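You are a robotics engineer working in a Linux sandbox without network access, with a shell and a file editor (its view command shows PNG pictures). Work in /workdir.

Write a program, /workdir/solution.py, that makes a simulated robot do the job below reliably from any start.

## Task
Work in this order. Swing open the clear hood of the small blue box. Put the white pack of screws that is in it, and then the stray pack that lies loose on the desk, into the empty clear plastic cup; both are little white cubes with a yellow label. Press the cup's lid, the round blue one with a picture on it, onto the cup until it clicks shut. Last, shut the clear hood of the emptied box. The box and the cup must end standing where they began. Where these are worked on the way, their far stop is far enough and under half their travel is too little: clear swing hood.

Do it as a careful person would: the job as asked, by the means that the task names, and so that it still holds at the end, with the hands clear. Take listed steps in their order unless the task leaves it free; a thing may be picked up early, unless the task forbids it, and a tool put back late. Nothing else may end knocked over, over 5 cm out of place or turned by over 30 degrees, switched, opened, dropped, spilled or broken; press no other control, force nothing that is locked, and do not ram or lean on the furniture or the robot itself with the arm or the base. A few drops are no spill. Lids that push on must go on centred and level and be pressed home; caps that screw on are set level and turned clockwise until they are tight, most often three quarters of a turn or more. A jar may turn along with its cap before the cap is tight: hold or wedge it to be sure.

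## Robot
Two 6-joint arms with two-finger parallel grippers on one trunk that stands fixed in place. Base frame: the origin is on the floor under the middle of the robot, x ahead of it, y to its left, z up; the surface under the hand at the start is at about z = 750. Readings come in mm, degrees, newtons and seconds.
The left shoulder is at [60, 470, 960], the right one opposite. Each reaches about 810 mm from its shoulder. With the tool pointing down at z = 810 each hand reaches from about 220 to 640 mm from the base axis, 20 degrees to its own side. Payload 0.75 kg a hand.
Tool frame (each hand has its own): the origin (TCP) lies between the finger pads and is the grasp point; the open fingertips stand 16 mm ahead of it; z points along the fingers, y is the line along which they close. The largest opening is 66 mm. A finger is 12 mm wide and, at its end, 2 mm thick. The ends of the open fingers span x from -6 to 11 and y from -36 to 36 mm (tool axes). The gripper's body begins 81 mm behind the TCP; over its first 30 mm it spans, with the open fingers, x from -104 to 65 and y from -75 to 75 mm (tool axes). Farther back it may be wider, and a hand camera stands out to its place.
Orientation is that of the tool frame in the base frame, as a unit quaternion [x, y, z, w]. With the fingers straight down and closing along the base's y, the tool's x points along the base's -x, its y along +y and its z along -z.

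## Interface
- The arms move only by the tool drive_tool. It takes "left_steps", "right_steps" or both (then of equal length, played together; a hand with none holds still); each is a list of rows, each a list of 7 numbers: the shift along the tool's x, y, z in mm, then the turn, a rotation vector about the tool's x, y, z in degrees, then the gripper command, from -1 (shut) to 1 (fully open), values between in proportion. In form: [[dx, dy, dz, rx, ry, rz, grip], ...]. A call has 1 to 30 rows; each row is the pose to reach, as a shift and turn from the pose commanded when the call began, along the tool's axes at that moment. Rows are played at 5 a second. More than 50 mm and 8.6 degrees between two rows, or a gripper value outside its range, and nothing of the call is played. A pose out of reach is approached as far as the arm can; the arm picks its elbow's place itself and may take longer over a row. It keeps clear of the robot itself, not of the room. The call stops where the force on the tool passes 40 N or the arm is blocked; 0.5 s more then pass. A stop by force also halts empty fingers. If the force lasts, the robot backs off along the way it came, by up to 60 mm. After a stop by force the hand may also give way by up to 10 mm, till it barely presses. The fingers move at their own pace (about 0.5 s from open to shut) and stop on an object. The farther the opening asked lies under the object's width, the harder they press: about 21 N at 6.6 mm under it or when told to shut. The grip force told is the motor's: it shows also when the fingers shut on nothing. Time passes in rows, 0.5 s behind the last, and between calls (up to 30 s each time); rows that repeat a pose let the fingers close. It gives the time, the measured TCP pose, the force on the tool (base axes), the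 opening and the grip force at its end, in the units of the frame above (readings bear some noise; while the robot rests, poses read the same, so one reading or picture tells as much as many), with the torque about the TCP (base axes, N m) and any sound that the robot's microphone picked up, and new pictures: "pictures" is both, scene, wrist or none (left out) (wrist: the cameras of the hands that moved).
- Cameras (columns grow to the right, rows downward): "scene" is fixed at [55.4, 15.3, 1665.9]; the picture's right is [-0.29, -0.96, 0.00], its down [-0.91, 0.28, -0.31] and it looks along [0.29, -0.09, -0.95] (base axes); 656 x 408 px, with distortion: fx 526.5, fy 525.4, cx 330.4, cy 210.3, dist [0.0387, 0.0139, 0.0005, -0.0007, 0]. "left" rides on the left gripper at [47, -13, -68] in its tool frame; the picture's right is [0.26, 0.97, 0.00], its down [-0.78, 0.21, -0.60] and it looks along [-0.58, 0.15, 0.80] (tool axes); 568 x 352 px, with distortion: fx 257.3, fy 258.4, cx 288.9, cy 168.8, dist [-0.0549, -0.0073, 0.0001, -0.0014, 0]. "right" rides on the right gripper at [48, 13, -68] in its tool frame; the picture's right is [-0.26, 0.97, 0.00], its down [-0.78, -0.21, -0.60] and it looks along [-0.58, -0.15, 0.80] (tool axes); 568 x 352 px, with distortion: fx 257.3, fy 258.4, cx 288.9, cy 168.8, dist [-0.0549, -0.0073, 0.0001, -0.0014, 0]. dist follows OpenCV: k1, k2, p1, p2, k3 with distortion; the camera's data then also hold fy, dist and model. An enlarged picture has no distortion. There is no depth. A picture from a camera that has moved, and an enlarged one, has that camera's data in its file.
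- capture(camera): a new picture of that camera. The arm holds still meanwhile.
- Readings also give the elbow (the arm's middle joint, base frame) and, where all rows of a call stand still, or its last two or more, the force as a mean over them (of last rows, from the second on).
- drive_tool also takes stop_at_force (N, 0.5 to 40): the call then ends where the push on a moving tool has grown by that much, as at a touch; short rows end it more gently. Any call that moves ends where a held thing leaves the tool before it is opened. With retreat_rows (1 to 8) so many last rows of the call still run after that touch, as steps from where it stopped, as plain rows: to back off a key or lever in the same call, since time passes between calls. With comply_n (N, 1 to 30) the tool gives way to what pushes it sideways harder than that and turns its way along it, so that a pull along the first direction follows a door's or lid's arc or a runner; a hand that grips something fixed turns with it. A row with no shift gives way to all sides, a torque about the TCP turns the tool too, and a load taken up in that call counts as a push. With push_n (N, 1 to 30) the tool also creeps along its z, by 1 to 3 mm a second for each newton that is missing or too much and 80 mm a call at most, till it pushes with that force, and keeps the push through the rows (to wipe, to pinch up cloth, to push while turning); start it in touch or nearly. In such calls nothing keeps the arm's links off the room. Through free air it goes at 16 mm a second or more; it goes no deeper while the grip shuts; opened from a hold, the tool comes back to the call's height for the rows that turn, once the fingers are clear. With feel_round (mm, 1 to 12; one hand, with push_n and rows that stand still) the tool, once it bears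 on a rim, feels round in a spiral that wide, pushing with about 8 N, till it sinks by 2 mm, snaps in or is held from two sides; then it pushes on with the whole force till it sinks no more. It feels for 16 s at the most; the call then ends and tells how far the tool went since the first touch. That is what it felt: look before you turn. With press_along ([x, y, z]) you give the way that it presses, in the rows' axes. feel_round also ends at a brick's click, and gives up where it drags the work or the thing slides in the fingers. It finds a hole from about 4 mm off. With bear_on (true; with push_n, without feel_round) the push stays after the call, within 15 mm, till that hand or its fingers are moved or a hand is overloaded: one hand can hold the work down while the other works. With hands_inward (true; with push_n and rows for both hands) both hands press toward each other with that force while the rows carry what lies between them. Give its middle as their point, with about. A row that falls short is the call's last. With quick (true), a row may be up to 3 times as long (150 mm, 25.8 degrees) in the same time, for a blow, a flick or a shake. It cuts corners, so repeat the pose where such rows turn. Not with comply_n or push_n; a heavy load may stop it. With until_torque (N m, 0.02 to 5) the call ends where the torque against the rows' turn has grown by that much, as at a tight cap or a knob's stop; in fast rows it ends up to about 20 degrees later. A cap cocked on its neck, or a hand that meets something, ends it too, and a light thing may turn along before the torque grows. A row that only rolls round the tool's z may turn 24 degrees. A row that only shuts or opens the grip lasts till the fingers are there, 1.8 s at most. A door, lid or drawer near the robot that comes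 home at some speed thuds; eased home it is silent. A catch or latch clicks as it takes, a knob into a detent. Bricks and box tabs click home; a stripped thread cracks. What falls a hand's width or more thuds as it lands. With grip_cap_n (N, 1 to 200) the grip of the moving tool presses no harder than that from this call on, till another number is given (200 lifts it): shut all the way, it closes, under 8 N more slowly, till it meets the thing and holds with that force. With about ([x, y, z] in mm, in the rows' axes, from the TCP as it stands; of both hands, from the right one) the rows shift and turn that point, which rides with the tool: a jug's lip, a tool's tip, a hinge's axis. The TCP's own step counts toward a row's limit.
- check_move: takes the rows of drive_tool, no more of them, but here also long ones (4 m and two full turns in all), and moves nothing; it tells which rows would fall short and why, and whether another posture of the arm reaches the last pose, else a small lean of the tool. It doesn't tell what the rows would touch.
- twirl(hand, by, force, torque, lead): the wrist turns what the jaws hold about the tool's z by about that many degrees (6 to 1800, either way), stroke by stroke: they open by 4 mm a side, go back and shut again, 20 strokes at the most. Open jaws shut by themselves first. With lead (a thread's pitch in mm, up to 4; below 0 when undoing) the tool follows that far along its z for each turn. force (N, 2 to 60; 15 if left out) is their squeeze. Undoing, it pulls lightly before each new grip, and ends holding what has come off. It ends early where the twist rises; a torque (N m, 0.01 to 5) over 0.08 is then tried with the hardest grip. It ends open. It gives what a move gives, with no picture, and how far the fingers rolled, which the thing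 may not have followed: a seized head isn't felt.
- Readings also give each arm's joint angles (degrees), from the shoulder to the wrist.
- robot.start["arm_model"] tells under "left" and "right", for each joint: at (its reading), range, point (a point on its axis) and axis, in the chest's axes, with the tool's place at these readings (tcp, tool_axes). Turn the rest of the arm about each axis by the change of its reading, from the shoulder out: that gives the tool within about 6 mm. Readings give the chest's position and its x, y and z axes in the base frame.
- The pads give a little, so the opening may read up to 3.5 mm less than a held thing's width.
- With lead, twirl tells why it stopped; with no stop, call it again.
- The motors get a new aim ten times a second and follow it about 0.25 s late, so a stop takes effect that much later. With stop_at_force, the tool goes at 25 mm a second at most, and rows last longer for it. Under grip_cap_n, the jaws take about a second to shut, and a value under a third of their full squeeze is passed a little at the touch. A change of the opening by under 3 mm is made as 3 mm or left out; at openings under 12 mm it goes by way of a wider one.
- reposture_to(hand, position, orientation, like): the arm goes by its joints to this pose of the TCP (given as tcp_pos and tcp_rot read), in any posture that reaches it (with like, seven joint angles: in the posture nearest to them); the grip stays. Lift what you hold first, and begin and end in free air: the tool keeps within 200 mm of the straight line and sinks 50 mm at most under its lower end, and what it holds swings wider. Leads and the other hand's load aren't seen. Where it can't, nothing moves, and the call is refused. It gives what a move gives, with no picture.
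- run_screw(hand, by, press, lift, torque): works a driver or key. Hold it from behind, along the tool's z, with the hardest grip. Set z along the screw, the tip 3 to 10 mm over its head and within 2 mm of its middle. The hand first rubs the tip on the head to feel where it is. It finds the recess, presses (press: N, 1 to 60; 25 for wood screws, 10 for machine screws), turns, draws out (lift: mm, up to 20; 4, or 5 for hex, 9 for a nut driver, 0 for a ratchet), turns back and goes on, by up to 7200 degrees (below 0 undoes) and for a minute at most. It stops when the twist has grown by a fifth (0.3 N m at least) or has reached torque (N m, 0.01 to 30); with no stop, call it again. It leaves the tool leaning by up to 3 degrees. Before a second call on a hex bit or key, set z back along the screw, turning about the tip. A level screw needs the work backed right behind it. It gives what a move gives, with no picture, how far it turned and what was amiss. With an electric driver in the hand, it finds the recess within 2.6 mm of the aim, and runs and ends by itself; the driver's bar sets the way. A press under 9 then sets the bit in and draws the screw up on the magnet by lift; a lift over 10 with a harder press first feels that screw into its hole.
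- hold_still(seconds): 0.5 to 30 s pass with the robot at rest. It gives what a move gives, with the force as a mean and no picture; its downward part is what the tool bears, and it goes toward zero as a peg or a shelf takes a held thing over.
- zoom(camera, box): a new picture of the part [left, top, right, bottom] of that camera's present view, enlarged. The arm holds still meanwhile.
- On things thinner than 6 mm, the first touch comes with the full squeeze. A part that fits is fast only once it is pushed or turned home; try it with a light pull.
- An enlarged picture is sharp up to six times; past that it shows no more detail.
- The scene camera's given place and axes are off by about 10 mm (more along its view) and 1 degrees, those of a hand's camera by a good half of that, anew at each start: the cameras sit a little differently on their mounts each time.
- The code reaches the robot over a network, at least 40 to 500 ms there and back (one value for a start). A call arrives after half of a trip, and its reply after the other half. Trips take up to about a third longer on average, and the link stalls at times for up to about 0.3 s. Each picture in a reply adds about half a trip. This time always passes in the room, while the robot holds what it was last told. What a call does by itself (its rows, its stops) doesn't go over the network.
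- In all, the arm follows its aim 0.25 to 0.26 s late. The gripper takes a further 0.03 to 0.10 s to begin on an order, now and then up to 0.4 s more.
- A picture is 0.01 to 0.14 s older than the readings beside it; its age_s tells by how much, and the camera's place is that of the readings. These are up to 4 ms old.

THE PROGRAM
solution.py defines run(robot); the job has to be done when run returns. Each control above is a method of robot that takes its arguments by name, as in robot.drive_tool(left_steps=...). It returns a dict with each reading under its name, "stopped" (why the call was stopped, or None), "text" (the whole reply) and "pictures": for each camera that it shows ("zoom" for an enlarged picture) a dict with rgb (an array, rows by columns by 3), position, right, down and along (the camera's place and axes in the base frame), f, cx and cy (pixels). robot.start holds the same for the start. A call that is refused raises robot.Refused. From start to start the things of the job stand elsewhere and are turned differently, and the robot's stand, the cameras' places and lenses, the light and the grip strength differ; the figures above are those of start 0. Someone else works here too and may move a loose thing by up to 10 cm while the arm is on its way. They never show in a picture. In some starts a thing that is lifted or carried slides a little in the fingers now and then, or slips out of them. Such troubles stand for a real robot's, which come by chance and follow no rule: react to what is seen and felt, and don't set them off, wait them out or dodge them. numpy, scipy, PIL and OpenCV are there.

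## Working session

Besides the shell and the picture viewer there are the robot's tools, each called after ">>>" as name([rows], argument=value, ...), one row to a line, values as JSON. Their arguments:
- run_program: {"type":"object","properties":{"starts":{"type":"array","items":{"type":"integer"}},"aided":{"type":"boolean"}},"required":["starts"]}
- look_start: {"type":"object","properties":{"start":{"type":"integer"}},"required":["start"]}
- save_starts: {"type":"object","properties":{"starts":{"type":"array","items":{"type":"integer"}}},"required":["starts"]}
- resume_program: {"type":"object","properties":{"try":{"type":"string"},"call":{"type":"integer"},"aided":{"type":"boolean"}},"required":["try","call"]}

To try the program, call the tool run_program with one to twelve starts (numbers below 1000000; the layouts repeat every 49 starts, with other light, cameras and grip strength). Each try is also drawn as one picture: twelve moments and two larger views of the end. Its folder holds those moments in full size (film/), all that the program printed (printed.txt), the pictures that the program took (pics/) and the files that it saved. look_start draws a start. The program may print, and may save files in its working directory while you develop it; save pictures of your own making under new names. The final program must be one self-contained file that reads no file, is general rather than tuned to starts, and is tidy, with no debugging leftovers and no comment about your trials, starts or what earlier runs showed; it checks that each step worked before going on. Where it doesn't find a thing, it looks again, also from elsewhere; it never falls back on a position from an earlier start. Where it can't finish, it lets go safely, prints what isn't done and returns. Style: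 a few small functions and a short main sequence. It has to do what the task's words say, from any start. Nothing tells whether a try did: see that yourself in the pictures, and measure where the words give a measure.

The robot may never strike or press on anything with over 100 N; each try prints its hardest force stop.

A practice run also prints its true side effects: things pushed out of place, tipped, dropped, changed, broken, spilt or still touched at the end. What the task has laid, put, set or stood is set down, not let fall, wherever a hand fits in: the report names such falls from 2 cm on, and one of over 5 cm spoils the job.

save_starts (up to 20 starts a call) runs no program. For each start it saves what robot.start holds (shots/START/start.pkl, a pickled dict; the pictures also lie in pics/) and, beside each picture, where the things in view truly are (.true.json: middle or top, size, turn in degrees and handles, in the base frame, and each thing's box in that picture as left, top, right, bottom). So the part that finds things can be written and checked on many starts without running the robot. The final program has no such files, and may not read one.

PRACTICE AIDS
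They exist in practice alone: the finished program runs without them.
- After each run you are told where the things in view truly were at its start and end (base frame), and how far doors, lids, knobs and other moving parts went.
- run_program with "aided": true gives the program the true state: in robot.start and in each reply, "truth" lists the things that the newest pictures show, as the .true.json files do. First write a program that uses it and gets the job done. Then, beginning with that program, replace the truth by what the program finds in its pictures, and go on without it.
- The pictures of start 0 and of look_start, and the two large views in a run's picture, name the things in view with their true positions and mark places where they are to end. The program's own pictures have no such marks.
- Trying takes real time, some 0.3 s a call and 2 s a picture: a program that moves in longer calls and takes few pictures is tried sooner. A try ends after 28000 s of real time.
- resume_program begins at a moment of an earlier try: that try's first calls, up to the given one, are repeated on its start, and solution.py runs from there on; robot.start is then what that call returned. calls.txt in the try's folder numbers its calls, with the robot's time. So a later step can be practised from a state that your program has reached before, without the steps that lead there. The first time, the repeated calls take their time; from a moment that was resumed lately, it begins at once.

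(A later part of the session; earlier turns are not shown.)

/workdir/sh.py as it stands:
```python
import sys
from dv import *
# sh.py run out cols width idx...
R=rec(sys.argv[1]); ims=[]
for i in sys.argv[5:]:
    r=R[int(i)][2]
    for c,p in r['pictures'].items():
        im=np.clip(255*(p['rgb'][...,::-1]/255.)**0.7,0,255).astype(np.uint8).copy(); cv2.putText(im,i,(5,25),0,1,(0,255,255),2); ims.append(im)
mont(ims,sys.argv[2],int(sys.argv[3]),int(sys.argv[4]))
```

```bash
cd /workdir && cat src/e_job*
```

```text
# ---------------------------------------------------------------- finding things and ways to them

class Job:
    """The two hands, what each thing may look like, where it was last seen, and where it has to end."""

    def __init__(self, robot):
        self.robot, self.things, self.homes, self.misses, self.troubles = robot, {}, {}, [], 0
        self.wanted = {"box": [BOX], "lid": [LID, FALLEN], "cup": [CUP], "stray": [PACK]}
        self.first_views = None     # the scene as it was at the start
        self.untouched = True       # the box's pack has not been reached for yet
        self.left, self.right = Hand(robot, "left"), Hand(robot, "right")

    def use(self, hand):
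        (self.right if hand is self.left else self.left).park()
        return hand

    def others(self, *names):
        return [thing for name, thing in self.things.items() if name not in names]

    def place(self, name, pos, kind=None):
        kind = kind or self.things[name].kind
        self.things[name] = self.things[name]._replace(kind=kind, pos=at_height(pos, kind.level))

    def align(self, name, sight):
        """Each camera is a little off about places, so all things shift with the one that was seen last."""
        way = sight.pos - self.things.get(name, sight).pos
        for other, thing in self.things.items():
            self.place(other, thing.pos + way)

    def see(self, hand, name, radius=20, moved=False):
        sight = hand.sight(self.things[name], radius)
        if sight is None:
            self.misses.append((name, self.things[name].pos))
            raise Trouble(f"the {name} is not where it was")
        if not moved:
            self.align(name, sight)
        self.things[name] = sight
        return sight


def scene_views(job, centres):
    overview = View(job.robot.capture(camera="scene")["pictures"]["scene"])
    return [View(job.robot.zoom(camera="scene", box=overview.window(centre, 160))["pictures"]["zoom"])
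            for centre in centres]


def overlook(job, point):
    """Bring the nearer hand to where its camera has a point well in view."""
    hand = job.use(job.left if point[1] >= 0 else job.right)
    rot = attitude(hand.bearing(point))
    hand.travel(at_height(point, CRUISE + 80) + 150 * backward(rot), rot)
    return hand


def hand_views(job, centres):
    return [overlook(job, centre).look(centre, 160) for centre in centres]


def search(job, viewer):
    """The best sight of each wanted thing on the whole desk, or None if one of them does not show."""
    centres = [vec(x, y, DESK + 50) for y in (200, 0, -200, -400) for x in (290, 490)]
    views, found = viewer(job, centres), {}
    job.first_views = job.first_views or views
    for name, kinds in job.wanted.items():
        if name in found:
            continue
        avoid, shown = [sight for other, sight in found.items() if (name, other) != ("pack", "box")], views
        if PALE in kinds and viewer is scene_views:     # much of the clutter has a pack's bare outline
            shown = [view.changes(first, job.others()) for view, first in zip(views, job.first_views)]
        elif PALE in kinds:
            kinds = [PACK]
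        sights = [recognise(view, kind, centre, 145, avoid, 0.7 if viewer is scene_views else 3)
                  for view, centre in zip(shown, centres) for kind in kinds]

        def merit(sight):
            missed = sum(apart(sight.pos, pos) < 45 for missing, pos in job.misses if missing == name)
            return sight.match * 0.8 ** missed - min(apart(sight.pos, job.things.get(name, sight).pos), 100) / 800

        sight = max(sights, key=merit)
        log('survey', name, sight.kind.level, sight.pos, np.array(sorted(s.match for s in sights)[-6:]) * 100, TRUTH(job.robot, sight)) #DBG
        if sight.match < sight.kind.least:
            print(f"The {name} does not show.")
            return None
        if sight.kind is LID and "stand" in job.things and apart(sight.pos, job.things["cup"].pos) < 40:
            name, sight = "cup", sight._replace(kind=SEALED)        # the lid lies on the cup and hides it
        level = turn([0, 0, heading(sight.rot[:, 0])])
        found[name] = sight._replace(pos=at_height(sight.pos, sight.kind.level), rot=level)
    return found


def survey(job, viewer):
    """Find the things, if need be with the hands' cameras, and look closely at the box and the cup."""
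    found = must(search(job, viewer) or viewer is scene_views and search(job, hand_views), "a thing is not to be seen")
    job.align("box", found["box"])
    before = job.things
    job.things = {name: thing for name, thing in before.items() if name not in job.wanted} | found
    if "lid" in found and found["lid"].kind is FALLEN and before.get("lid", found["lid"]).kind is LID:
        job.things.setdefault("stand", before["lid"]._replace(kind=STAND))
    if "stray" in found:
        job.wanted["stray"] = [PALE, TIPPED]
    if "pack" in found:     # the packs look alike; they are told apart by the one that has stayed put
        twins = job.things["pack"], job.things["stray"]
        job.things["pack"], job.things["stray"] = min(twins, twins[::-1], key=lambda pair: min(
            apart(pair[0].pos, before["pack"].pos), apart(pair[1].pos, before["stray"].pos)))
    view_box(job)
    job.homes.setdefault("cup", job.see(overlook(job, job.things["cup"].pos), "cup", 60).pos)


def backward(rot):
    """The level direction away from where a hand's camera looks."""
    return unit(at_height(rot[:, 0], 0))


def choose(job, hand, name, places, rots, opening, slide=0, least=7):
    """The first of the roomiest attitudes in which the hand brings its fingertips to each place, clear of other things.

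    It comes down wide open, and may have to slide up from so far back. After trouble it makes do with less room.
    """
    narrow, wide, ways = hull(opening) + TIP, hull(OPEN) + TIP, []
    for rot in rots:
        tcps = [place - rot @ TIP for place in places]
        overs = [hand.drawn_in(over, rot) for tcp in tcps for over in (tcp - 38 * rot[:, 2], at_height(tcp, CRUISE))]
        bodies = [tcp + back * backward(rot) + narrow @ rot.T for tcp in tcps for back in {0, slide}]
        room = clearance(np.concatenate(bodies + [over + wide @ rot.T for over in overs]), job.others(name))
        if room > least - 1.5 * job.troubles:
            stretched = max(hand.span(tcp, rot) for tcp in tcps) > SPAN[0]
            ways.append((-(min(room, 16) // 4), stretched, rot, tcps + overs))
    ways.sort(key=lambda way: way[:2])
    return next((rot for _, _, rot, tcps in ways if all(hand.reaches(tcp, rot) for tcp in tcps)), None)


def attitudes(hand, point, pitches, yaws=range(0, 360, 15)):
    """Attitudes in the order of liking: upright first, and facing away from the shoulder."""
    bearing = hand.bearing(point)
    pairs = [((yaw - bearing + 180) % 360 - 180, pitch) for yaw in yaws for pitch in pitches]
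    pairs.sort(key=lambda pair: abs(pair[0]) + 10 * abs(pair[1]))
    return [attitude(bearing + yaw, pitch) for yaw, pitch in pairs if abs(yaw) <= 120]


def home_in(job, hand, name, rot, distances):
    """Come down on a thing along the fingers, looking at it from each of these distances."""
    expected = job.things[name].pos
    first = expected - distances[0] * rot[:, 2]
    wider = first + 0.4 * (distances[0] - 50) * backward(rot)       # shows more of what lies round it
    hand.travel(wider if hand.reaches(wider, rot) else first, rot)
    thing = job.see(hand, name, 55)
    must(apart(thing.pos, expected) < 40 or job.troubles, f"the {name} has been moved")
    for distance in distances[1:]:
        hand.move(hand.drawn_in(thing.pos - distance * rot[:, 2], rot), rot)
        thing = job.see(hand, name)
    return thing


def on_box(box, x, z, y=0):
    """A point measured from the middle of the hood's axis."""
    return box.pos + box.rot @ [x, y, HINGE + z]


def free_spots(job, name, near, room):
    """Places on the desk before the box with this much room round them, the near and roomy ones first.

    After trouble the order is stirred, so that a bad choice is not repeated.
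    """
    corner = at_height(job.things["box"].pos, DESK)
    spots = [corner + [x, y, 0] for x in range(-170, -49, 20) for y in range(-400, 1, 20)]
    rated = [(spot, clearance(spot, job.others(name))) for spot in spots]
    rated.sort(key=lambda pair: apart(pair[0], near) - 3 * min(pair[1], 85) + np.random.uniform(0, 30 * job.troubles))
    return [spot for spot, free in rated if free > room]


# ---------------------------------------------------------------- taking and setting down

SLIDE = 24.0                # how far beside a round thing the fingers come down


def close_on(job, hand, name, force):
    """Shut the fingers on a thing and note how it sits in them."""
    thing = job.things[name]
    width = hand.grip(0, force)
    must(thing.kind.width - 8 < width < thing.kind.width + 3, f"the {name} is not in the fingers")
    hand.load = Load(name, (thing.pos - hand.pos) @ hand.rot, width, -np.degrees(np.arcsin(hand.rot[2, 0])))


def release(job, hand):
    """Open the fingers and lift them, off a round thing sideways first; it is taken to stand where it was held."""
    name, offset = hand.load[:2]
    job.place(name, hand.pos + hand.rot @ offset)
    hand.load = None
    hand.grip(min(hand.width + 16, OPEN))
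    if not job.things[name].kind.square:
        hand.move(hand.pos + SLIDE * backward(hand.rot), step=5)
    hand.move(hand.pos + 40 * UP, step=8)
    hand.opening = OPEN


def way_to(job, hand, name, pitches, thing=None, least=7):
    """The attitude in which to take a thing, or one that would lie so; a pack is taken by two of its sides."""
    thing = thing or job.things[name]
    yaws = heading(thing.rot[:, 0]) + np.arange(0, 360, 90 if thing.kind.square else 15)
    tips = at_height(thing.pos, max(thing.kind.top - 11, DESK + 2))
    return choose(job, hand, name, [tips], attitudes(hand, tips, pitches, yaws),
                  min(thing.kind.width + 18, OPEN), 0 if thing.kind.square else SLIDE, least)


def spot_for(job, hand, kind):
    """A spot where the right hand can take this hand's load from above: its pose there, and this hand's attitude."""
    name, pitch = hand.load.name, hand.load.pitch
    for room, most, lean, spot in product((16, 7), (50, 38), (0, 15), free_spots(job, name, hand.pos, 55)):
        rot = choose(job, hand, name, [spot + 10 * UP], attitudes(hand, spot, [min(pitch, most)]), OPEN, least=room)
        if rot is not None:
            thing = Sight(kind, at_height(spot, kind.level), turn([0, 0, heading(rot[:, 1])]), (), 1)
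            if way_to(job, job.right, name, [lean], thing, room) is not None:
                return thing, rot
    raise Trouble(f"there is no room for the {name}")


def set_down(job, hand):
    name, offset = hand.load[:2]
    kind = job.things[name].kind
    thing, rot = spot_for(job, hand, PACK if kind is BOXED else FALLEN if name == "lid" else kind)
    place = thing.pos + 2 * UP - rot @ offset
    hand.travel(place + 25 * UP, rot)
    hand.move(place, rot, 6)
    must(hand.pos[2] < place[2] + 8, f"something lies under the {name}")
    job.things[name] = thing
    release(job, hand)


def pinch(job, hand, name, rot, depth, force):
    """Take a round thing by its rim; the fingers come down beside it and slide in level.

    If it does not show from there, a second look from above has to bear out that it is still in its place.
    """
    hand.opening = OPEN
    aside, depth = SLIDE * backward(rot), min(depth, job.things[name].kind.level - DESK - 2)
    for distances in ((110, 55), (55,)):
        thing = home_in(job, hand, name, rot, distances)
        hand.move(thing.pos + aside + 8 * UP - rot @ TIP, rot)
        hand.move(thing.pos + aside - depth * UP - rot @ TIP, rot, 6, within=1.5)
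        beside = hand.sight(thing, 10)
        if beside:
            thing = job.things[name] = beside
            break
        if len(distances) > 1:
            hand.move(hand.pos + 30 * UP, rot, 8)
    hand.move(thing.pos - depth * UP - rot @ TIP, rot, 5)
    close_on(job, hand, name, force)
    return thing


# ---------------------------------------------------------------- the hood

ASTRIDE = 60.0              # the fingers' opening on the hood, so that opening them fully frees it
# The hand's leans in a twist; the arch's shape lets it open best when upright and shut best when leant back.
OPENING, SHUTTING = np.linspace(24, 8, 6), np.linspace(18, 45, 10)


def arch(angle):
    return outline(np.insert(ARCH, 1, 0, 1), 240)[:, 0] @ turn([0, angle, 0]).T


def stance(job, least):
    """How the left hand gets at the hood, one finger before it and one behind, leaning back by least or more.

    Gives a function to the tool's pose from the fingertips' place and their lean.
    """
    box = job.things["box"]
    for pitch in range(0, 21, 2):
        def pose(x, z, lean, pitch=pitch):
            rot = box.rot @ turn([0, -lean, 0]) @ attitude(-90, pitch)
            return on_box(box, x, z) - rot @ TIP, rot

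        if job.left.reaches(*pose(0, 22, least), SPAN[0] + 0.7 * pitch):
            break
    return pose


def before_box(job, thing, margin):
    """Would the left hand meet this thing while it works the hood, or reaches into the full box?"""
    box = job.things["box"]
    poses = [stance(job, SHUTTING[0])(-13, 13, SHUTTING[-1])]
    if in_box(job, "pack"):
        poses.append((on_box(box, -24, -14), box.rot @ attitude(0, 57)))
    return min(gap(pos + (hull(OPEN) + TIP) @ rot.T, thing) for pos, rot in poses) < margin


def view_box(job):
    """Look at the box from the side, where the hood's angle shows."""
    hand = job.use(job.left)
    hand.opening = OPEN
    fresh = apart(hand.pos, job.things["box"].pos) > 100
    for offset in ([-100, 0, 200], [-20, 0, 122])[not fresh:]:
        rot = job.things["box"].rot @ turn([0, -25, 0]) @ attitude(-90)
        hand.travel(on_box(job.things["box"], 0, -15) - rot @ offset, rot)
        box = job.see(hand, "box", 85 if fresh else 30, moved=not fresh)
    return box


def twist_hood(job, leans, pushes):
    """Set the fingers astride the hood, slide the box home, and turn the hood past its catch, bearing down on it."""
    hand, box, place = job.left, job.things["box"], stance(job, min(leans))
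    points = arch(box.extra[0] + leans[0])
    level = max(z for z in np.arange(0, 35, 0.5) if np.ptp(points[points[:, 2] > z, 0]) > ASTRIDE)
    chord = points[points[:, 2] > level, 0]

    def pose(lean, above=0, shift=0):
        x, _, z = turn([0, -lean, 0]) @ [(chord.min() + chord.max()) / 2, 0, level + above]
        pos, rot = place(x, z, lean)
        return pos + shift, rot

    hand.opening = ASTRIDE
    hand.move(*pose(leans[0], 55))
    hand.move(*pose(leans[0], 5), 8)
    hand.follow([pose(leans[0])] * 2, 10)
    log('touch', leans[0], hand.pos - pose(leans[0])[0], hand.width, vec(*hand.reply['left_contact_force'])) #DBG
    must(abs(hand.pos[2] - pose(leans[0])[0][2]) < 8, "the hood is not between the fingers")
< truncated lines 319-383 >
...oes not take"))
    raise Trouble("the hood does not shut")


# ---------------------------------------------------------------- the packs

ANY_PITCH = (0, 15, -15, 22, -22, 30, -30, 40, -40, 50, -50)


def in_box(job, name):
    """Is a pack in the box, or so close before it that it has to be taken from the front?"""
    if name not in job.things:
        return job.untouched
    x, y, _ = (job.things[name].pos - job.things["box"].pos) @ job.things["box"].rot
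    return -75 < x < 35 and abs(y) < 35


def aim_at_label(hand, pack):
    """How far a pack is from where it was thought to be, by its label as the hand sees it on its way in."""
    view = hand.look(pack.pos - 10 * UP, 45)
    label = max((snap(view, label_model, pack.pos + pack.rot @ [0, y, z], pack.rot, [1.5, 6, 3, 2, 2, 2], 14)
                 for y, z in product((-10, -5, 0, 5, 10), (-4, 0, 4))), key=lambda sight: sight.match)
    log('label', label.pos - pack.pos, turn_of(label.rot @ pack.rot.T), label.match) #DBG
    return label.pos - pack.pos if label.match > 0.5 else np.zeros(3)


def draw_out(job, hand, name):
    """Reach in under the open hood, over the tray's rim, and draw the pack out."""
    box = home_in(job, hand, "box", job.things["box"].rot @ attitude(0, 30), (150, 105))
    if job.things.setdefault(name, box).kind is not TIPPED:
        job.place(name, job.things[name].pos, BOXED)
    job.wanted[name], job.untouched = [PALE, TIPPED], False
    pack, box = job.see(hand, name, 25, moved=True), box._replace(pos=hand.recall(BOX))
    x, y, _ = (pack.pos - box.pos) @ box.rot
    log('pack in box', x, y, heading(box.rot.T @ pack.rot[:, 0])) #DBG
    rot = box.rot @ attitude(0, 57)
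    grasp = on_box(box, min(x - 2, -6), -23, y) - rot @ [0, 0, 16]
    hand.opening = 40
    hand.move(grasp - 75 * rot[:, 2], rot)
    hand.move(grasp - 35 * rot[:, 2], rot)
    shift = aim_at_label(hand, pack)
    grasp, job.things[name] = grasp + shift, pack._replace(pos=pack.pos + shift)
    hand.move(grasp - 27 * rot[:, 2], rot, 6, within=1.2)
    hand.move(grasp, rot, 6)
    close_on(job, hand, name, 16)
    hand.move(grasp - 60 * rot[:, 2] + 2 * UP, rot, 6)
    hand.move(hand.pos + 70 * UP, box.rot @ attitude(0, 45))


def unbox(job, name):
    """Take a pack from the box's front with the left hand, and set it on the desk for the right one."""
    if job.things["box"].extra[0] < HOOD_TRAVEL - 7:
        open_hood(job)
    bring_cup(job)
    hand, box = job.use(job.left), job.things["box"]
    if apart(job.things.get(name, box).pos, box.pos) < 40:
        draw_out(job, hand, name)
    else:
        take_pack(job, hand, name, box.rot @ attitude(0, 30))
    set_down(job, hand)


def take_pack(job, hand, name, rot):
    job.use(hand)
    hand.opening = OPEN
    pack = home_in(job, hand, name, rot, (160, 90, 45))
    rot = turn([0, 0, (heading(pack.rot[:, 0]) - heading(rot[:, 1]) + 45) % 90 - 45]) @ rot
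    grasp = at_height(pack.pos, pack.kind.top - 11) - rot @ TIP
    hand.opening = 44
    hand.move(grasp - 20 * rot[:, 2], rot, within=1.5)
    hand.move(grasp, rot, 6)
    close_on(job, hand, name, 16)
    hand.move(grasp - 45 * rot[:, 2] + 5 * UP, rot, 8)


def move_pack(job, name):
    """Fetch a pack from where it lies awkwardly to a free spot."""
    for hand in (job.right, job.left):
        rot = way_to(job, hand, name, ANY_PITCH)
        if rot is not None:
            take_pack(job, hand, name, rot)
            return set_down(job, hand)


def shows_in_cup(job, hand, name, rot):
    """Does a look into the cup, from above or else aslant, show this pack in it? The second one covers the first."""
    hand.opening = OPEN
    for back in (0, 35):
        hand.travel(job.things["cup"].pos + 62 * UP + back * backward(rot), rot)
        cup = job.things["cup"] = hand.sight(job.things["cup"], 35) or job.things["cup"]
        view = hand.look(cup.pos - 35 * UP, 45)
        first, second = (recognise(view, kind, cup.pos, 8, lean=8).match for kind in STACKED)
        log('incup', name, back, first, second, STATE(job.robot)) #DBG
        if max(first, second) > 0.56 and (name == "pack" or second > first - 0.05):
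            return True
    return False


def lower_into_cup(job, hand, rot):
    """Let the held pack go inside the cup's mouth, as deep as the fingers fit.

    It hides much of the cup, so the hand looks from one side and from above, and if need be from the other side.
    """
    seen = None
    for side in (-100, 80):
        hand.travel(job.things["cup"].pos + rot @ [0, side, -110], rot)
        seen = hand.sight(job.things["cup"], 55) or seen
        cup = seen or job.things["cup"]
        hand.move(cup.pos + 55 * UP, rot)
        above = hand.sight(cup, 10)
        if above and (seen or above.match > CUP.least):
            seen = above
            break
    cup = job.things["cup"] = must(seen, "the cup is not where it was")
    hand.move(cup.pos + 20 * UP - rot @ TIP, rot, within=1.5)
    hand.move(cup.pos - 4 * UP - rot @ TIP, rot, 6)
    log('drop', STATE(job.robot)) #DBG
    hand.load = None
    hand.grip(hand.width + 7)
    hand.move(cup.pos + 30 * UP - rot @ TIP, rot, 8)


def put_in_cup(job, name):
    if in_box(job, name):
        unbox(job, name)
    bring_cup(job)
    hand = job.right
    if way_to(job, hand, name, ANY_PITCH[:3]) is None:
        move_pack(job, name)
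    take_pack(job, hand, name, must(way_to(job, hand, name, ANY_PITCH[:3]), f"there is no way to the {name}"))
    rot = over_cup(job)
    with suppress(Slip):        # it may have fallen into the cup all the same
        lower_into_cup(job, hand, rot)
    must(shows_in_cup(job, hand, name, rot), f"the {name} is not in the cup")
    del job.things[name], job.wanted[name]


# ---------------------------------------------------------------- the cup and its lid

def over_cup(job):
    return must(way_to(job, job.right, "cup", (0, 10)), "there is no way to the cup")


def way_for_cup(job, start, end):
    """The way from one spot to another, the hand that can carry the cup low along it, and its attitude for that."""
    way = np.linspace(at_height(start, DESK), at_height(end, DESK), 13)
    if clearance(way[2:-2], job.others("cup")) > job.things["cup"].kind.radius:
        for pitch, hand in product((0, 10, 20, 30), (job.right, job.left)):
            rot = choose(job, hand, "cup", way[::6] + 80 * UP, attitudes(hand, start, [pitch]), OPEN, SLIDE)
            if rot is not None:
                return way[-1] - way[0], hand, rot
    return None


def route_for_cup(job, spots):
    """The legs by which the cup gets to one of these spots: straight, or else with a stop between."""
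    start = job.things["cup"].pos
    routes = [[spot] for spot in spots]
    routes += [[stop, spot] for spot in spots[:2] for stop in free_spots(job, "cup", (start + spot) / 2, 55)[:25]]
    legs = ([way_for_cup(job, *ends) for ends in zip([start] + route, route)] for route in routes)
    return must(next(filter(all, legs), None), "there is no way for the cup")


def carry_cup(job, way, hand, rot):
    cup = pinch(job, job.use(hand), "cup", rot, 10, 8)
    start = hand.pos
    hand.move(start + 15 * UP, rot, 5)
    hand.move(start + way + 15 * UP, rot, 10)
    hand.move(start + way, rot, 4)
    release(job, hand)
    must(apart(home_in(job, hand, "cup", rot, [55]).pos, cup.pos + way) < 15, "the cup is not where it was set")


def suits_cup(job, spot, pitches, margin):
    """On this spot, could the right hand get at the cup, and would it leave the box and the stray pack free?"""
    def stray_free():
        return any(way_to(trial, hand, "stray", ANY_PITCH) is not None for hand in (job.right, job.left))

    trial = copy(job)
    trial.things = dict(job.things)
    trial.place("cup", spot)
    if before_box(job, trial.things["cup"], margin) or way_to(trial, job.right, "cup", pitches) is None:
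        return False
    if "stray" not in job.things or stray_free():
        return True
    del trial.things["cup"]
    return not stray_free()


def bring_cup(job):
    """Stand the cup where it suits, with some play, unless it does so where it is."""
    cup, play = job.things["cup"], (vec(6, 10, 0), vec(-8, -4, 0), vec(5, -8, 0))
    if not suits_cup(job, cup.pos, (0, 10), 14):
        spots = (spot for spot in free_spots(job, "cup", cup.pos, 65)
                 if all(suits_cup(job, spot + shift, [0], 20) for shift in play))
        for leg in route_for_cup(job, list(islice(spots, 6))):
            carry_cup(job, *leg)


def way_home(job):
    """The way from the cup to where it began, measured in the scene camera if that shows it both now and then."""
    job.use(job.left).park()
    cup = job.things["cup"]
    way = job.homes["cup"] - cup.pos
    now = recognise(scene_views(job, [cup.pos])[0], cup.kind, cup.pos, 80, lean=0.7)
    then = max((recognise(view, CUP, now.pos + way, 45, lean=0.7) for view in job.first_views),
               key=lambda sight: sight.match)
    log('way home', way, then.pos - now.pos, now.match, then.match) #DBG
    return at_height(then.pos - now.pos if all(s.match > s.kind.least for s in (now, then)) else way, 0)


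def return_cup(job, early=False):
    """Stand the cup where it began; early, only if it leaves the way to the hood free there."""
    for _ in range(4):
        cup = job.things["cup"]
        home = cup.pos + way_home(job)
        if apart(home, cup.pos) < 15 or early and before_box(job, cup._replace(pos=home), 24):
            return
        carry_cup(job, *route_for_cup(job, [home])[0])
    raise Trouble("the cup does not get back to where it began")


def lay_lid(job):
    """Take the lid and lay it on the cup, centred and level."""
    bring_cup(job)
    hand = job.use(job.right)
    hand.clicked = False
    ways = ([way_to(job, hand, name, [pitch]) for name in ("lid", "cup")] for pitch in (0, 10, 20, 30))
    ways = (way for way in ways if all(rot is not None for rot in way))
    rot, above = must(next(ways, None), "there is no way for the lid")
    cup = home_in(job, hand, "cup", above, (90, 35))
    lid = pinch(job, hand, "lid", rot, 9, 16)
    if lid.kind is LID:
        job.things["stand"] = lid._replace(kind=STAND)
    hand.move(hand.pos + 30 * UP, rot, 6)
    cup = cup._replace(pos=hand.recall(CUP))
    hand.travel(cup.pos + 45 * UP, above)
    middle = hand.pos + hand.rot @ hand.load.offset
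    held = snap(hand.look(middle, 45), lid_model, middle, hand.rot @ rot.T, [3, 3, 3, 5, 5, .01], 12)
    log('held', (held.pos - hand.pos) @ hand.rot, hand.load.offset, turn_of(held.rot), held.match) #DBG
    must(held.match > LID.least, "the lid has shifted in the fingers")
    rot = turn(np.degrees(np.cross(above @ hand.rot.T @ held.rot[:, 2], UP))) @ above
    seat = at_height(cup.pos, SEALED.level) - 0.5 * backward(rot) - rot @ hand.rot.T @ (held.pos - hand.pos)
    hand.move(seat + 12 * UP, rot, 6, within=1)
    hand.move(seat, rot, 3)
    hand.follow([(seat, rot)] * 2, 7)
    log('probe', hand.pos - seat, vec(*hand.reply['right_contact_force'])) #DBG
    must(hand.pos[2] > seat[2] - 5.5, "the cup is not under the lid")
    hand.ease()
    log('lid', hand.pos - seat, vec(*hand.reply['right_contact_force']), hand.width, STATE(job.robot)) #DBG
    release(job, hand)
    del job.things["lid"]
    job.place("cup", cup.pos, SEALED)


def take_lid_off(job):
    """Take a lid that lies badly on the cup and set it on the desk."""
    hand, rot = job.use(job.right), over_cup(job)
    job.things["lid"] = job.things["cup"]
    job.place("cup", pinch(job, hand, "lid", rot, 9, 16).pos, CUP)
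    hand.move(hand.pos + 30 * UP, rot, 6)
    set_down(job, hand)


def press_lid(job):
    """Press on the middle of the lid with the fingertips, harder and harder, till it clicks."""
    hand, rot = job.use(job.right), over_cup(job)
    touch = home_in(job, hand, "cup", rot, [50]).pos - rot @ TIP
    must(hand.tilt < 3.3 + job.troubles, "the lid lies askew")
    hand.opening = 30
    hand.move(touch + 15 * UP, rot, within=1.5)
    hand.move(touch + 3 * UP, rot, 4)
    for push in (4, 8, 12, 16, 19, 22, 25, 27, 29, 31):
        hand.follow([(touch, rot)] * 2, push)
        log('press', push, hand.pos - touch, vec(*hand.reply['right_contact_force']), STATE(job.robot)[-2:]) #DBG
        if hand.clicked:
            break
    hand.follow([(touch, rot)] * 2, 4)
    hand.move(touch + 40 * UP, rot, 8)
    hand.opening = OPEN


def shut_cup(job):
    hand = job.right
    if job.things["cup"].kind is SEALED and not hand.clicked:
        take_lid_off(job)
    if job.things["cup"].kind is CUP:
        lay_lid(job)
        if not hand.clicked:
            press_lid(job)
    must(hand.clicked, "the lid does not click")
    job.wanted = {"box": [BOX], "cup": [SEALED]}
    home_in(job, hand, "cup", over_cup(job), [50])


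# ---------------------------------------------------------------- the job

def let_go(job, hand):
    """Set down what a hand still holds, and take the hand away."""
    if hand.load and hand.load.name == "cup":
        hand.move(at_height(hand.pos, job.things["cup"].kind.level - (hand.rot @ hand.load.offset)[2]), step=4)
        release(job, hand)
    if not hand.load and hand.opening == 0 and hand.width > 2:
        hand.grip(min(hand.width + 10, OPEN))
    if hand.pos[2] < CRUISE - 30:
        with suppress(Trouble):
            hand.move(hand.pos - 60 * hand.rot[:, 2], step=8)
    if hand.load:
        set_down(job, hand)
    hand.opening = OPEN
    hand.park()


def attempt(job, step):
    """Do a step; after trouble clear the hands, find the things anew, by turns with other cameras, and try again."""
    job.troubles = 0
    for viewer in (None if job.things else scene_views, scene_views, scene_views, hand_views, scene_views, hand_views):
        try:
            if viewer:
                let_go(job, job.left)
                let_go(job, job.right)
                survey(job, viewer)
            step(job)
            return True
        except Exception as trouble:        # also a refused call, or a fit that has no solution
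            print("Trouble:", trouble)
            job.troubles += 1
            log('TROUBLE', trouble, STATE(job.robot)) #DBG
    return False


def run(robot):
    job = Job(robot)
    steps = [("open the hood", open_hood),
             ("put the box's pack into the cup", lambda job: put_in_cup(job, "pack")),
             ("put the stray pack into the cup", lambda job: put_in_cup(job, "stray")),
             ("press the lid onto the cup", shut_cup),
             ("bring the cup back", lambda job: return_cup(job, early=True)),
             ("shut the hood", shut_hood),
             ("leave the cup where it began", return_cup)]
    while steps and attempt(job, steps[0][1]):
        steps.pop(0)
    for hand in (job.left, job.right):
        with suppress(Exception):
            let_go(job, hand)
    print("Not done: " + ", ".join(words for words, _ in steps) if steps else "Done.")
```

```bash
cd /workdir && python sh.py 063_start1323 v/a.png 3 520 159 161 168 169 171 173; cat src/0_head* src/a_arm*
```

```text
"""Open the box's hood, put both packs of screws into the cup, press the lid on, and shut the hood.

Things are found by fitting their outlines to the pictures: roughly in the scene camera, then closely
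in the camera of the hand that works on them. The left hand works the hood and empties the box, the
right one fills and shuts the cup. A cup that stands in the way is set aside and brought back.
"""
import re
from collections import namedtuple
from contextlib import suppress
from copy import copy
from itertools import islice, product

import cv2
import numpy as np
from scipy.ndimage import gaussian_filter
from scipy.optimize import least_squares
from scipy.spatial.transform import Rotation

DESK = 750.0
MOUNT = (173.0, 839.0)      # front and top of the stand that the arms are fixed to, and keep clear of
CRUISE = DESK + 180         # height of the TCP on its way over the things
UP = np.array([0.0, 0.0, 1.0])
TIP = np.array([3.2, 0.0, 16.0])    # between the fingertips, in the tool's axes
OPEN = 66.0
SPAN = (565.0, 585.0)       # from shoulder to wrist: at ease, and at the most
JOINTS = [0, 1, 3, 4, 5, 6]
# Degrees by which each joint trails its command, going up and going down.
FRICTION = {1: np.array([.12, .6, .45, .15, .15, .15]), -1: -np.array([.12, 1.35, .45, .15, .25, .15])}
PLAY = np.array([0.8, 0.7, 1.0, 2.2, 1.8, 3.5])     # degrees by which the joints may be off their readings
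STIFFNESS = 80.0            # of a joint: N mm of work per degree, for each degree that it is held back


class Trouble(Exception):
    """A step could not be done."""


class Slip(Trouble):
    """A thing has left the fingers."""


def must(value, complaint):
    if value is None or np.isscalar(value) and not value:
        raise Trouble(complaint)
    return value


def vec(*values):
    return np.array(values, float)


def unit(v):
    return v / np.linalg.norm(v, axis=-1, keepdims=True)


def apart(a, b):
    """Distance seen from above."""
    return np.linalg.norm(np.asarray(a)[..., :2] - np.asarray(b)[..., :2], axis=-1)


def at_height(point, z):
    return vec(point[0], point[1], z)


def heading(direction):
    return np.degrees(np.arctan2(direction[1], direction[0]))


def turn(rotvec):
    return cv2.Rodrigues(np.radians(vec(*rotvec)))[0]


def turn_of(matrix):
    return Rotation.from_matrix(matrix).as_rotvec(degrees=True)


def attitude(yaw, pitch=0.0):
    """Tool axes with the camera looking toward yaw and the fingers down, then leant that way by pitch."""
    return turn([0, 0, yaw]) @ turn([0, -pitch, 0]) @ np.diag([-1.0, 1, -1])


def easing(steps):
    """Parts of a way, none longer than one of so many steps, slowing toward the end."""
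    return 1 - np.linspace(1, 0, int(1.3 * steps) + 2)[1:] ** 1.3


# ---------------------------------------------------------------- arms

class Arm:
    """Moves one soft arm, leading each joint by its friction.

    reading and aim are poses as the motors know them. The joints are truly off by offsets,
    which gives the tool's true pose, pos and rot.
    """

    def __init__(self, robot, side):
        self.robot, self.side = robot, side
        self.model = robot.start["arm_model"][side]
        self.chest = vec(*robot.start["chest position"])
        self.shoulder = self.chest + self.model["point"][1]
        self.wrist = np.array(self.model["tool_axes"]) @ (vec(*self.model["point"][5]) - self.model["tcp"])
        self.lead, self.offsets = dict(FRICTION), np.zeros(6)
        self.opening, self.load, self.clicked = OPEN, None, False
        self.read(robot.start)
        self.aim = self.reading

    def read(self, reply):
        self.reply, self.width = reply, reply[self.side + "_width"]
        pos, quaternion = reply[self.side + "_tcp_pos"], reply[self.side + "_tcp_rot"]
        self.reading = vec(*pos), Rotation.from_quat(quaternion).as_matrix()
        self.joints = self.inverse(*self.reading, vec(*reply[self.side + "_joint angles"])[JOINTS])[0]
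        self.clicked |= bool(re.search("heard:.*(click|snap)", reply["text"]))
        self.locate()

    def locate(self):
        self.pos, self.rot, self.jacobian = self.forward(self.joints + self.offsets)

    def forward(self, joints):
        """Tool pose and Jacobian (mm and degrees per degree) at these joint angles."""
        rot, shift, axes, points = np.eye(3), self.chest, [], []
        for j, angle in zip(JOINTS, joints):
            axis, point = unit(vec(*self.model["axis"][j])), vec(*self.model["point"][j])
            axes.append(rot @ axis)
            points.append(rot @ point + shift)
            step = turn(axis * (angle - self.model["at"][j]))
            shift, rot = shift + rot @ (point - step @ point), rot @ step
        pos = rot @ self.model["tcp"] + shift
        jacobian = np.c_[np.radians(np.cross(axes, pos - points)), axes].T
        return pos, rot @ np.transpose(self.model["tool_axes"]), jacobian

    def inverse(self, pos, rot, joints=None):
        """Joint angles for a pose, the Jacobian there, and by how much they miss it."""
        joints = vec(*self.model["at"])[JOINTS] if joints is None else joints
        for _ in range(40):
            now, axes, jacobian = self.forward(joints)
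            miss = np.r_[pos - now, turn_of(rot @ axes.T)]
            if np.linalg.norm(miss) < 0.02:
                break
            step = np.linalg.solve(jacobian.T @ jacobian + 1e-3 * np.eye(6), jacobian.T @ miss)
            joints = np.clip(joints + step / max(1, np.abs(step).max() / 15),
                             *np.array(self.model["range"])[JOINTS].T)
        return joints, jacobian, np.linalg.norm(miss)

    def span(self, pos, rot):
        return np.linalg.norm(pos + rot @ self.wrist - self.shoulder)

    def reaches(self, pos, rot, span=SPAN[-1]):
        """Is the pose within reach, with the elbow and the wrist well bent?"""
        if self.span(pos, rot) > span:
            return False
        joints, _, miss = self.inverse(pos, rot)
        return miss < 0.5 and 20 < joints[4] < 118 and abs(joints[5]) < 166

    def drawn_in(self, pos, rot):
        """A place brought toward the shoulder till the arm is at ease; stretched, it reads false forces."""
        arm = pos + rot @ self.wrist - self.shoulder
        excess = np.linalg.norm(arm[:2]) - np.sqrt(SPAN[0] ** 2 - arm[2] ** 2)
        return pos - max(excess, 0) * unit(at_height(arm, 0))

    def bearing(self, point):
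        return heading(point - self.shoulder)

    def send(self, poses, **options):
        """Command these poses, with one more wherever two lie too far apart for a row."""
        steps = []
        for (before, axes), (pos, rot) in zip([self.aim] + poses, poses):
            twist = turn_of(rot @ axes.T)
            if np.linalg.norm(pos - before) > 48 or np.linalg.norm(twist) > 8.3:
                steps.append(((before + pos) / 2, turn(twist / 2) @ axes))
            steps.append((pos, rot))
        for first in range(0, len(steps), 30):
            part, (pos, rot) = steps[first:first + 30], self.aim
            rows = [[*(rot.T @ (p - pos)), *turn_of(rot.T @ r), self.opening / 33 - 1] for p, r in part]
            self.read(self.robot.drive_tool(**{self.side + "_steps": np.array(rows).tolist()}, **options))
            self.aim = part[-1]
            stop = self.hindrance()
            if stop:
                self.aim = self.reading
            if self.load and self.width < self.load.width - 8:
                name, self.load = self.load.name, None
                raise Slip(f"the {name} has slipped from the fingers")
            if stop:
                must("left the tool" in stop, f"the {self.side} arm was stopped: {stop}")
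                return self.send(steps[first + int(re.search(r"\d+", stop)[0]):], **options)

    def hindrance(self):
        """Why the last call fell short, if it did. A hand that presses too hard may be eased off without a word."""
        if self.reading[0][2] - self.aim[0][2] > max(20, 5 * self.reply[self.side + "_contact_force"][2]):
            return self.reply["stopped"] or "its push was taken off"
        return self.reply["stopped"] or "out of reach" in self.reply["text"] and "out of reach"

    def lag(self):
        """How far each joint trails its command."""
        return self.inverse(*self.aim, self.joints)[0] - self.joints

    def follow(self, poses, push=None, **options):
        """Pass through the poses, bearing down with push newtons; in free air, learn the joints' friction."""
        joints = mark = self.joints + self.offsets
        lead, run, commands = np.clip(self.lag(), -2.5, 2.5), np.zeros(6), []
        for pos, rot in poses:
            joints, jacobian, miss = self.inverse(pos, rot, joints)
            must(miss < 10, f"the {self.side} arm does not reach that far")
            change = np.where(np.abs(joints - mark) > 0.06, joints - mark, 0)
            run, mark = np.where(run * change < 0, change, run + change), mark + change
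            strain = -(push or 0) * jacobian[2] / STIFFNESS
            if push is not None:
                lead = np.where(run == 0, 0, lead)
            for way in (1, -1):
                lead = np.where(np.where(change == 0, strain, change) * way > 0.05, self.lead[way], lead)
            commands.append(self.forward(joints - self.offsets + lead + strain)[:2])
        self.send(commands + commands[-1:], **options)
        if push is None:
            for way in (1, -1):
                lag = np.clip(self.lag(), FRICTION[way] - 0.6, FRICTION[way] + 0.6)
                self.lead[way] = np.where(run * way > 0, 0.4 * self.lead[way] + 0.6 * lag, self.lead[way])

    def swing(self, pos, rot, **options):
        """Go to a pose with all joints turning evenly, which keeps the whole way within reach."""
        start, poses = self.joints + self.offsets, []
        change = self.inverse(pos, rot)[0] - start
        for part in easing(max(np.linalg.norm(change) / 5.5, np.linalg.norm(pos - self.pos) / 30)):
            point, axes, _ = self.forward(start + part * change)
            poses.append((at_height(point, max(point[2], min(self.pos[2], pos[2]) - 5)), axes))
        self.follow(poses, **options)
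        log(self.side, 'swing', pos, 'err', self.pos - pos, 'low', min(p[2] for p, _ in poses)) #DBG

    def move(self, pos, rot=None, step=20, within=np.inf):
        """Go straight to a pose, and correct till the reading is within so many mm of it."""
        rot = self.rot if rot is None else rot
        for _ in range(4):
            shift, twist = pos - self.pos, turn_of(rot @ self.rot.T)
            parts = easing(max(np.linalg.norm(shift) / step, np.linalg.norm(twist) / 5))
            self.follow([(self.pos + shift * part, turn(twist * part) @ self.rot) for part in parts])
            log(self.side, 'move', pos, 'err', self.pos - pos, turn_of(self.rot @ rot.T), 'F', vec(*self.reply[self.side + '_contact_force']), 'w', self.width) #DBG
            if np.linalg.norm(self.pos - pos) < within:
                break

    def ease(self):
        """Stop pushing without moving; fingers that open under load wedge on a thing, or flick it away."""
        self.follow([(self.pos, self.rot)] * 2, 0)

    def grip(self, opening, force=200):
        self.opening = opening
        self.send([self.aim] * (4 if force == 200 else 9), grip_cap_n=force)
        log(self.side, 'grip', opening, force, '->', self.width, self.reply[self.side + '_gripper_force']) #DBG
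        return self.width
```

View /workdir/v/a.png

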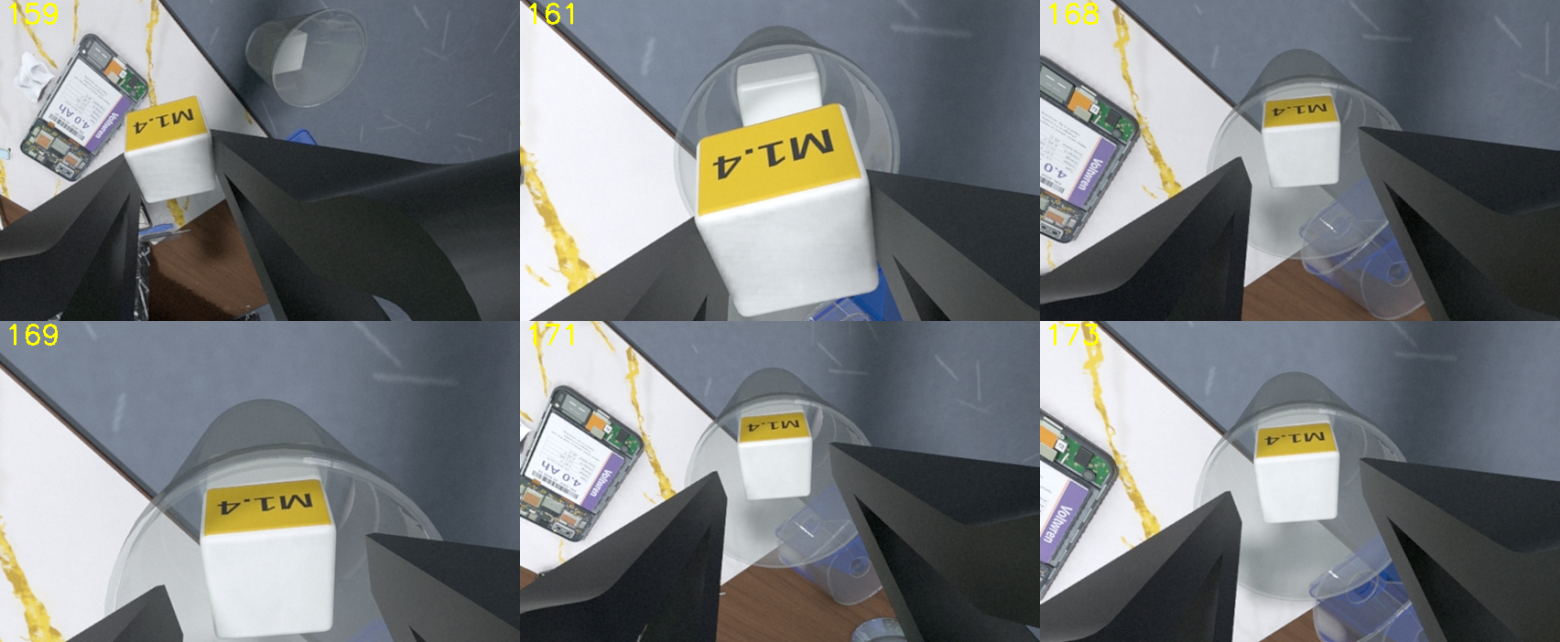

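```bash
cd /workdir && cat src/d_hand*
```

```text
# ---------------------------------------------------------------- hands

def hull(opening):
    """Points on the outside of a hand, from between its fingertips, in the tool's axes."""
    fingers = [(x, way * (opening / 2 + y), 16 - back) for back in range(0, 97, 8) for way in (1, -1)
               for x in (8.2 + 0.21 * back, max(-1.7 - 0.35 * back, -29)) for y in (0, min(1.5 + 0.41 * back, 24))]
    camera = product((38, 55), range(-26, 27, 13), [-64])
    body = [(x, y, z) for x in np.linspace(-104, 65, 14) for z in (-81, -130)
            for y in np.linspace(-1, 1, 11) * np.interp(x, (-104, -26, 26, 65), (26, 75, 75, 30))]
    wrist = product((-45, 0, 45), (-45, 0, 45), range(-150, -251, -25))
    return np.array([*fingers, *camera, *body, *wrist]) - TIP


def gap(points, thing):
    """How far these points keep from a thing, taken as a round or square column."""
    kind, beyond = thing.kind, np.abs((points - thing.pos) @ thing.rot)[..., :2] - thing.kind.square
    beside = np.linalg.norm(np.maximum(beyond, 0), axis=-1) + kind.square - kind.width / 2
    return np.maximum(beside, points[..., 2] - kind.top).min()


def clearance(points, things):
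    """How far these points keep from the things and from the arms' stand."""
    return min([(points[..., ::2] - MOUNT).max(-1).min()] + [gap(points, thing) for thing in things])


def in_tool(view, pos, rot):
    """A view in the axes of a tool that has this pose."""
    return view.moved(-rot.T @ pos, rot.T)


# What a hand holds: its name, its place in the tool's axes, its width, and the hand's pitch when it took it.
Load = namedtuple("Load", "name offset width pitch")


class Hand(Arm):
    """An arm with its camera. Its own fingers tell it how the camera sits, and the things how the joints do."""

    def __init__(self, robot, side):
        self.pictures, self.mount = [], None
        self.seen, self.last, self.clues = {}, None, []
        self.tilt = 0.0     # of the thing that it saw last
        super().__init__(robot, side)
        self.camera = in_tool(View(robot.start["pictures"][side]), *self.reading)

    def read(self, reply):
        super().read(reply)
        picture = (reply.get("pictures") or {}).get(self.side)
        if picture and self.width > OPEN - 1:
            self.pictures.append(picture)
            self.mount, self.pictured = None, self.reading

    def grip(self, opening, force=200):
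        self.last = None
        return super().grip(opening, force)

    def in_room(self, view):
        """A view given in the tool's axes, from where the camera truly is."""
        if self.mount is None:
            blend = np.mean([picture["rgb"] for picture in self.pictures], 0)
            fingers = in_tool(View({**self.pictures[-1], "rgb": blend}), *self.pictured)
            self.mount = max((snap(fingers, finger_model, vec(*shift), np.eye(3), [6, 6, 6, .4, .4, .4], 12)
                              for shift in product((-9, 0, 9), (-9, 0, 9), (-7, 7))), key=lambda sight: sight.match)
            log(self.side, 'mount', len(self.pictures), self.mount.pos, self.mount.match) #DBG
        return in_tool(view, self.mount.pos, self.mount.rot).moved(self.pos, self.rot)

    def look(self, point, radius):
        box = self.in_room(self.camera).window(point, radius)
        picture = self.robot.zoom(camera=self.side, box=box)["pictures"]["zoom"]
        return self.in_room(in_tool(View(picture), *self.reading))

    def learn(self, sight):
        """Fit the joints' offsets to all sights so far: things stand upright at a known height, and stay put.

        A sight is kept as a matrix that gives the thing's place and tilt from the offsets and a 1.
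        """
        kind, turning = sight.kind, self.jacobian[3:]
        slope = np.r_[self.jacobian[:3] + np.cross(np.radians(turning.T), sight.pos - self.pos).T, turning[:2]]
        tilt = np.degrees(np.cross(UP, sight.rot[:, 2]))[:2]
        form = np.c_[slope, np.r_[sight.pos - kind.level * UP, tilt] - slope @ self.offsets]
        self.clues += list(form[2:] / [[1.5], [kind.lean], [kind.lean]])
        if self.last is kind:
            drift = (form - self.seen[kind.name])[:2]
            if np.linalg.norm(drift @ np.r_[self.offsets, 1]) < 3 + np.linalg.norm(drift[:, :6] * PLAY):
                self.clues += list(drift / 0.8)
        self.seen[kind.name], self.last, self.tilt = form, kind, np.linalg.norm(tilt)
        before, clues = self.rot, np.r_[self.clues, np.eye(6, 7) / PLAY[:, None]]
        self.offsets = least_squares(lambda offsets: clues @ np.r_[offsets, 1], self.offsets, loss="soft_l1").x
        self.locate()
        return sight._replace(pos=self.recall(kind), rot=turn([0, 0, heading(self.rot @ before.T @ sight.rot[:, 0])]))

    def recall(self, kind):
        """Where this hand saw such a thing last, by all that it knows now."""
        return at_height(self.seen[kind.name] @ np.r_[self.offsets, 1], kind.level)

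    def sight(self, thing, radius=20):
        """Where a thing is now, if it is near where it was; just where it is expected, a fainter sight will do."""
        sight = recognise(self.look(thing.pos, thing.kind.radius + radius), thing.kind, thing.pos, radius)
        log(self.side, 'sight', sight.kind.name, sight.pos, turn_of(sight.rot), sight.extra, sight.match) #DBG
        if sight.match < thing.kind.least * (0.8 if apart(sight.pos, thing.pos) < 10 else 1):
            return None
        sight = self.learn(sight)
        log('   ->', sight.pos, 'off', self.offsets, TRUTH(self.robot, sight)) #DBG
        return sight

    def travel(self, pos, rot):
        """Go up, across and down to near a pose; to and from its parking place the arm swings round drawn in."""
        watch = {"pictures": "wrist"} if len(self.pictures) < 7 else {}
        if apart(self.pos, pos) > 40 or np.linalg.norm(turn_of(rot @ self.rot.T)) > 30:
            if self.pos[2] < CRUISE - 10:
                self.move(self.drawn_in(at_height(self.pos, CRUISE), self.rot))
            near, far = sorted((self.pos, pos), key=lambda point: apart(point, self.shoulder))
            if apart(near, self.shoulder) < 280 and abs(self.bearing(far) - self.bearing(near)) > 15:
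                corner = self.shoulder + 290 * unit(at_height(far - self.shoulder, 0)) + 50 * UP
                self.swing(corner, attitude(self.bearing(far)), **watch)
            self.swing(self.drawn_in(at_height(pos, max(pos[2], CRUISE)), rot), rot, **watch)
        self.move(self.drawn_in(pos, rot), rot, 30)

    def park(self):
        """Take the hand aside, out of the scene camera's and the other arm's way."""
        place = self.shoulder + (vec(200, -30, 80) if self.side == "left" else vec(220, -130, 80))
        if np.linalg.norm(self.pos - place) > 20:
            self.travel(place, attitude(self.bearing(place)))
```

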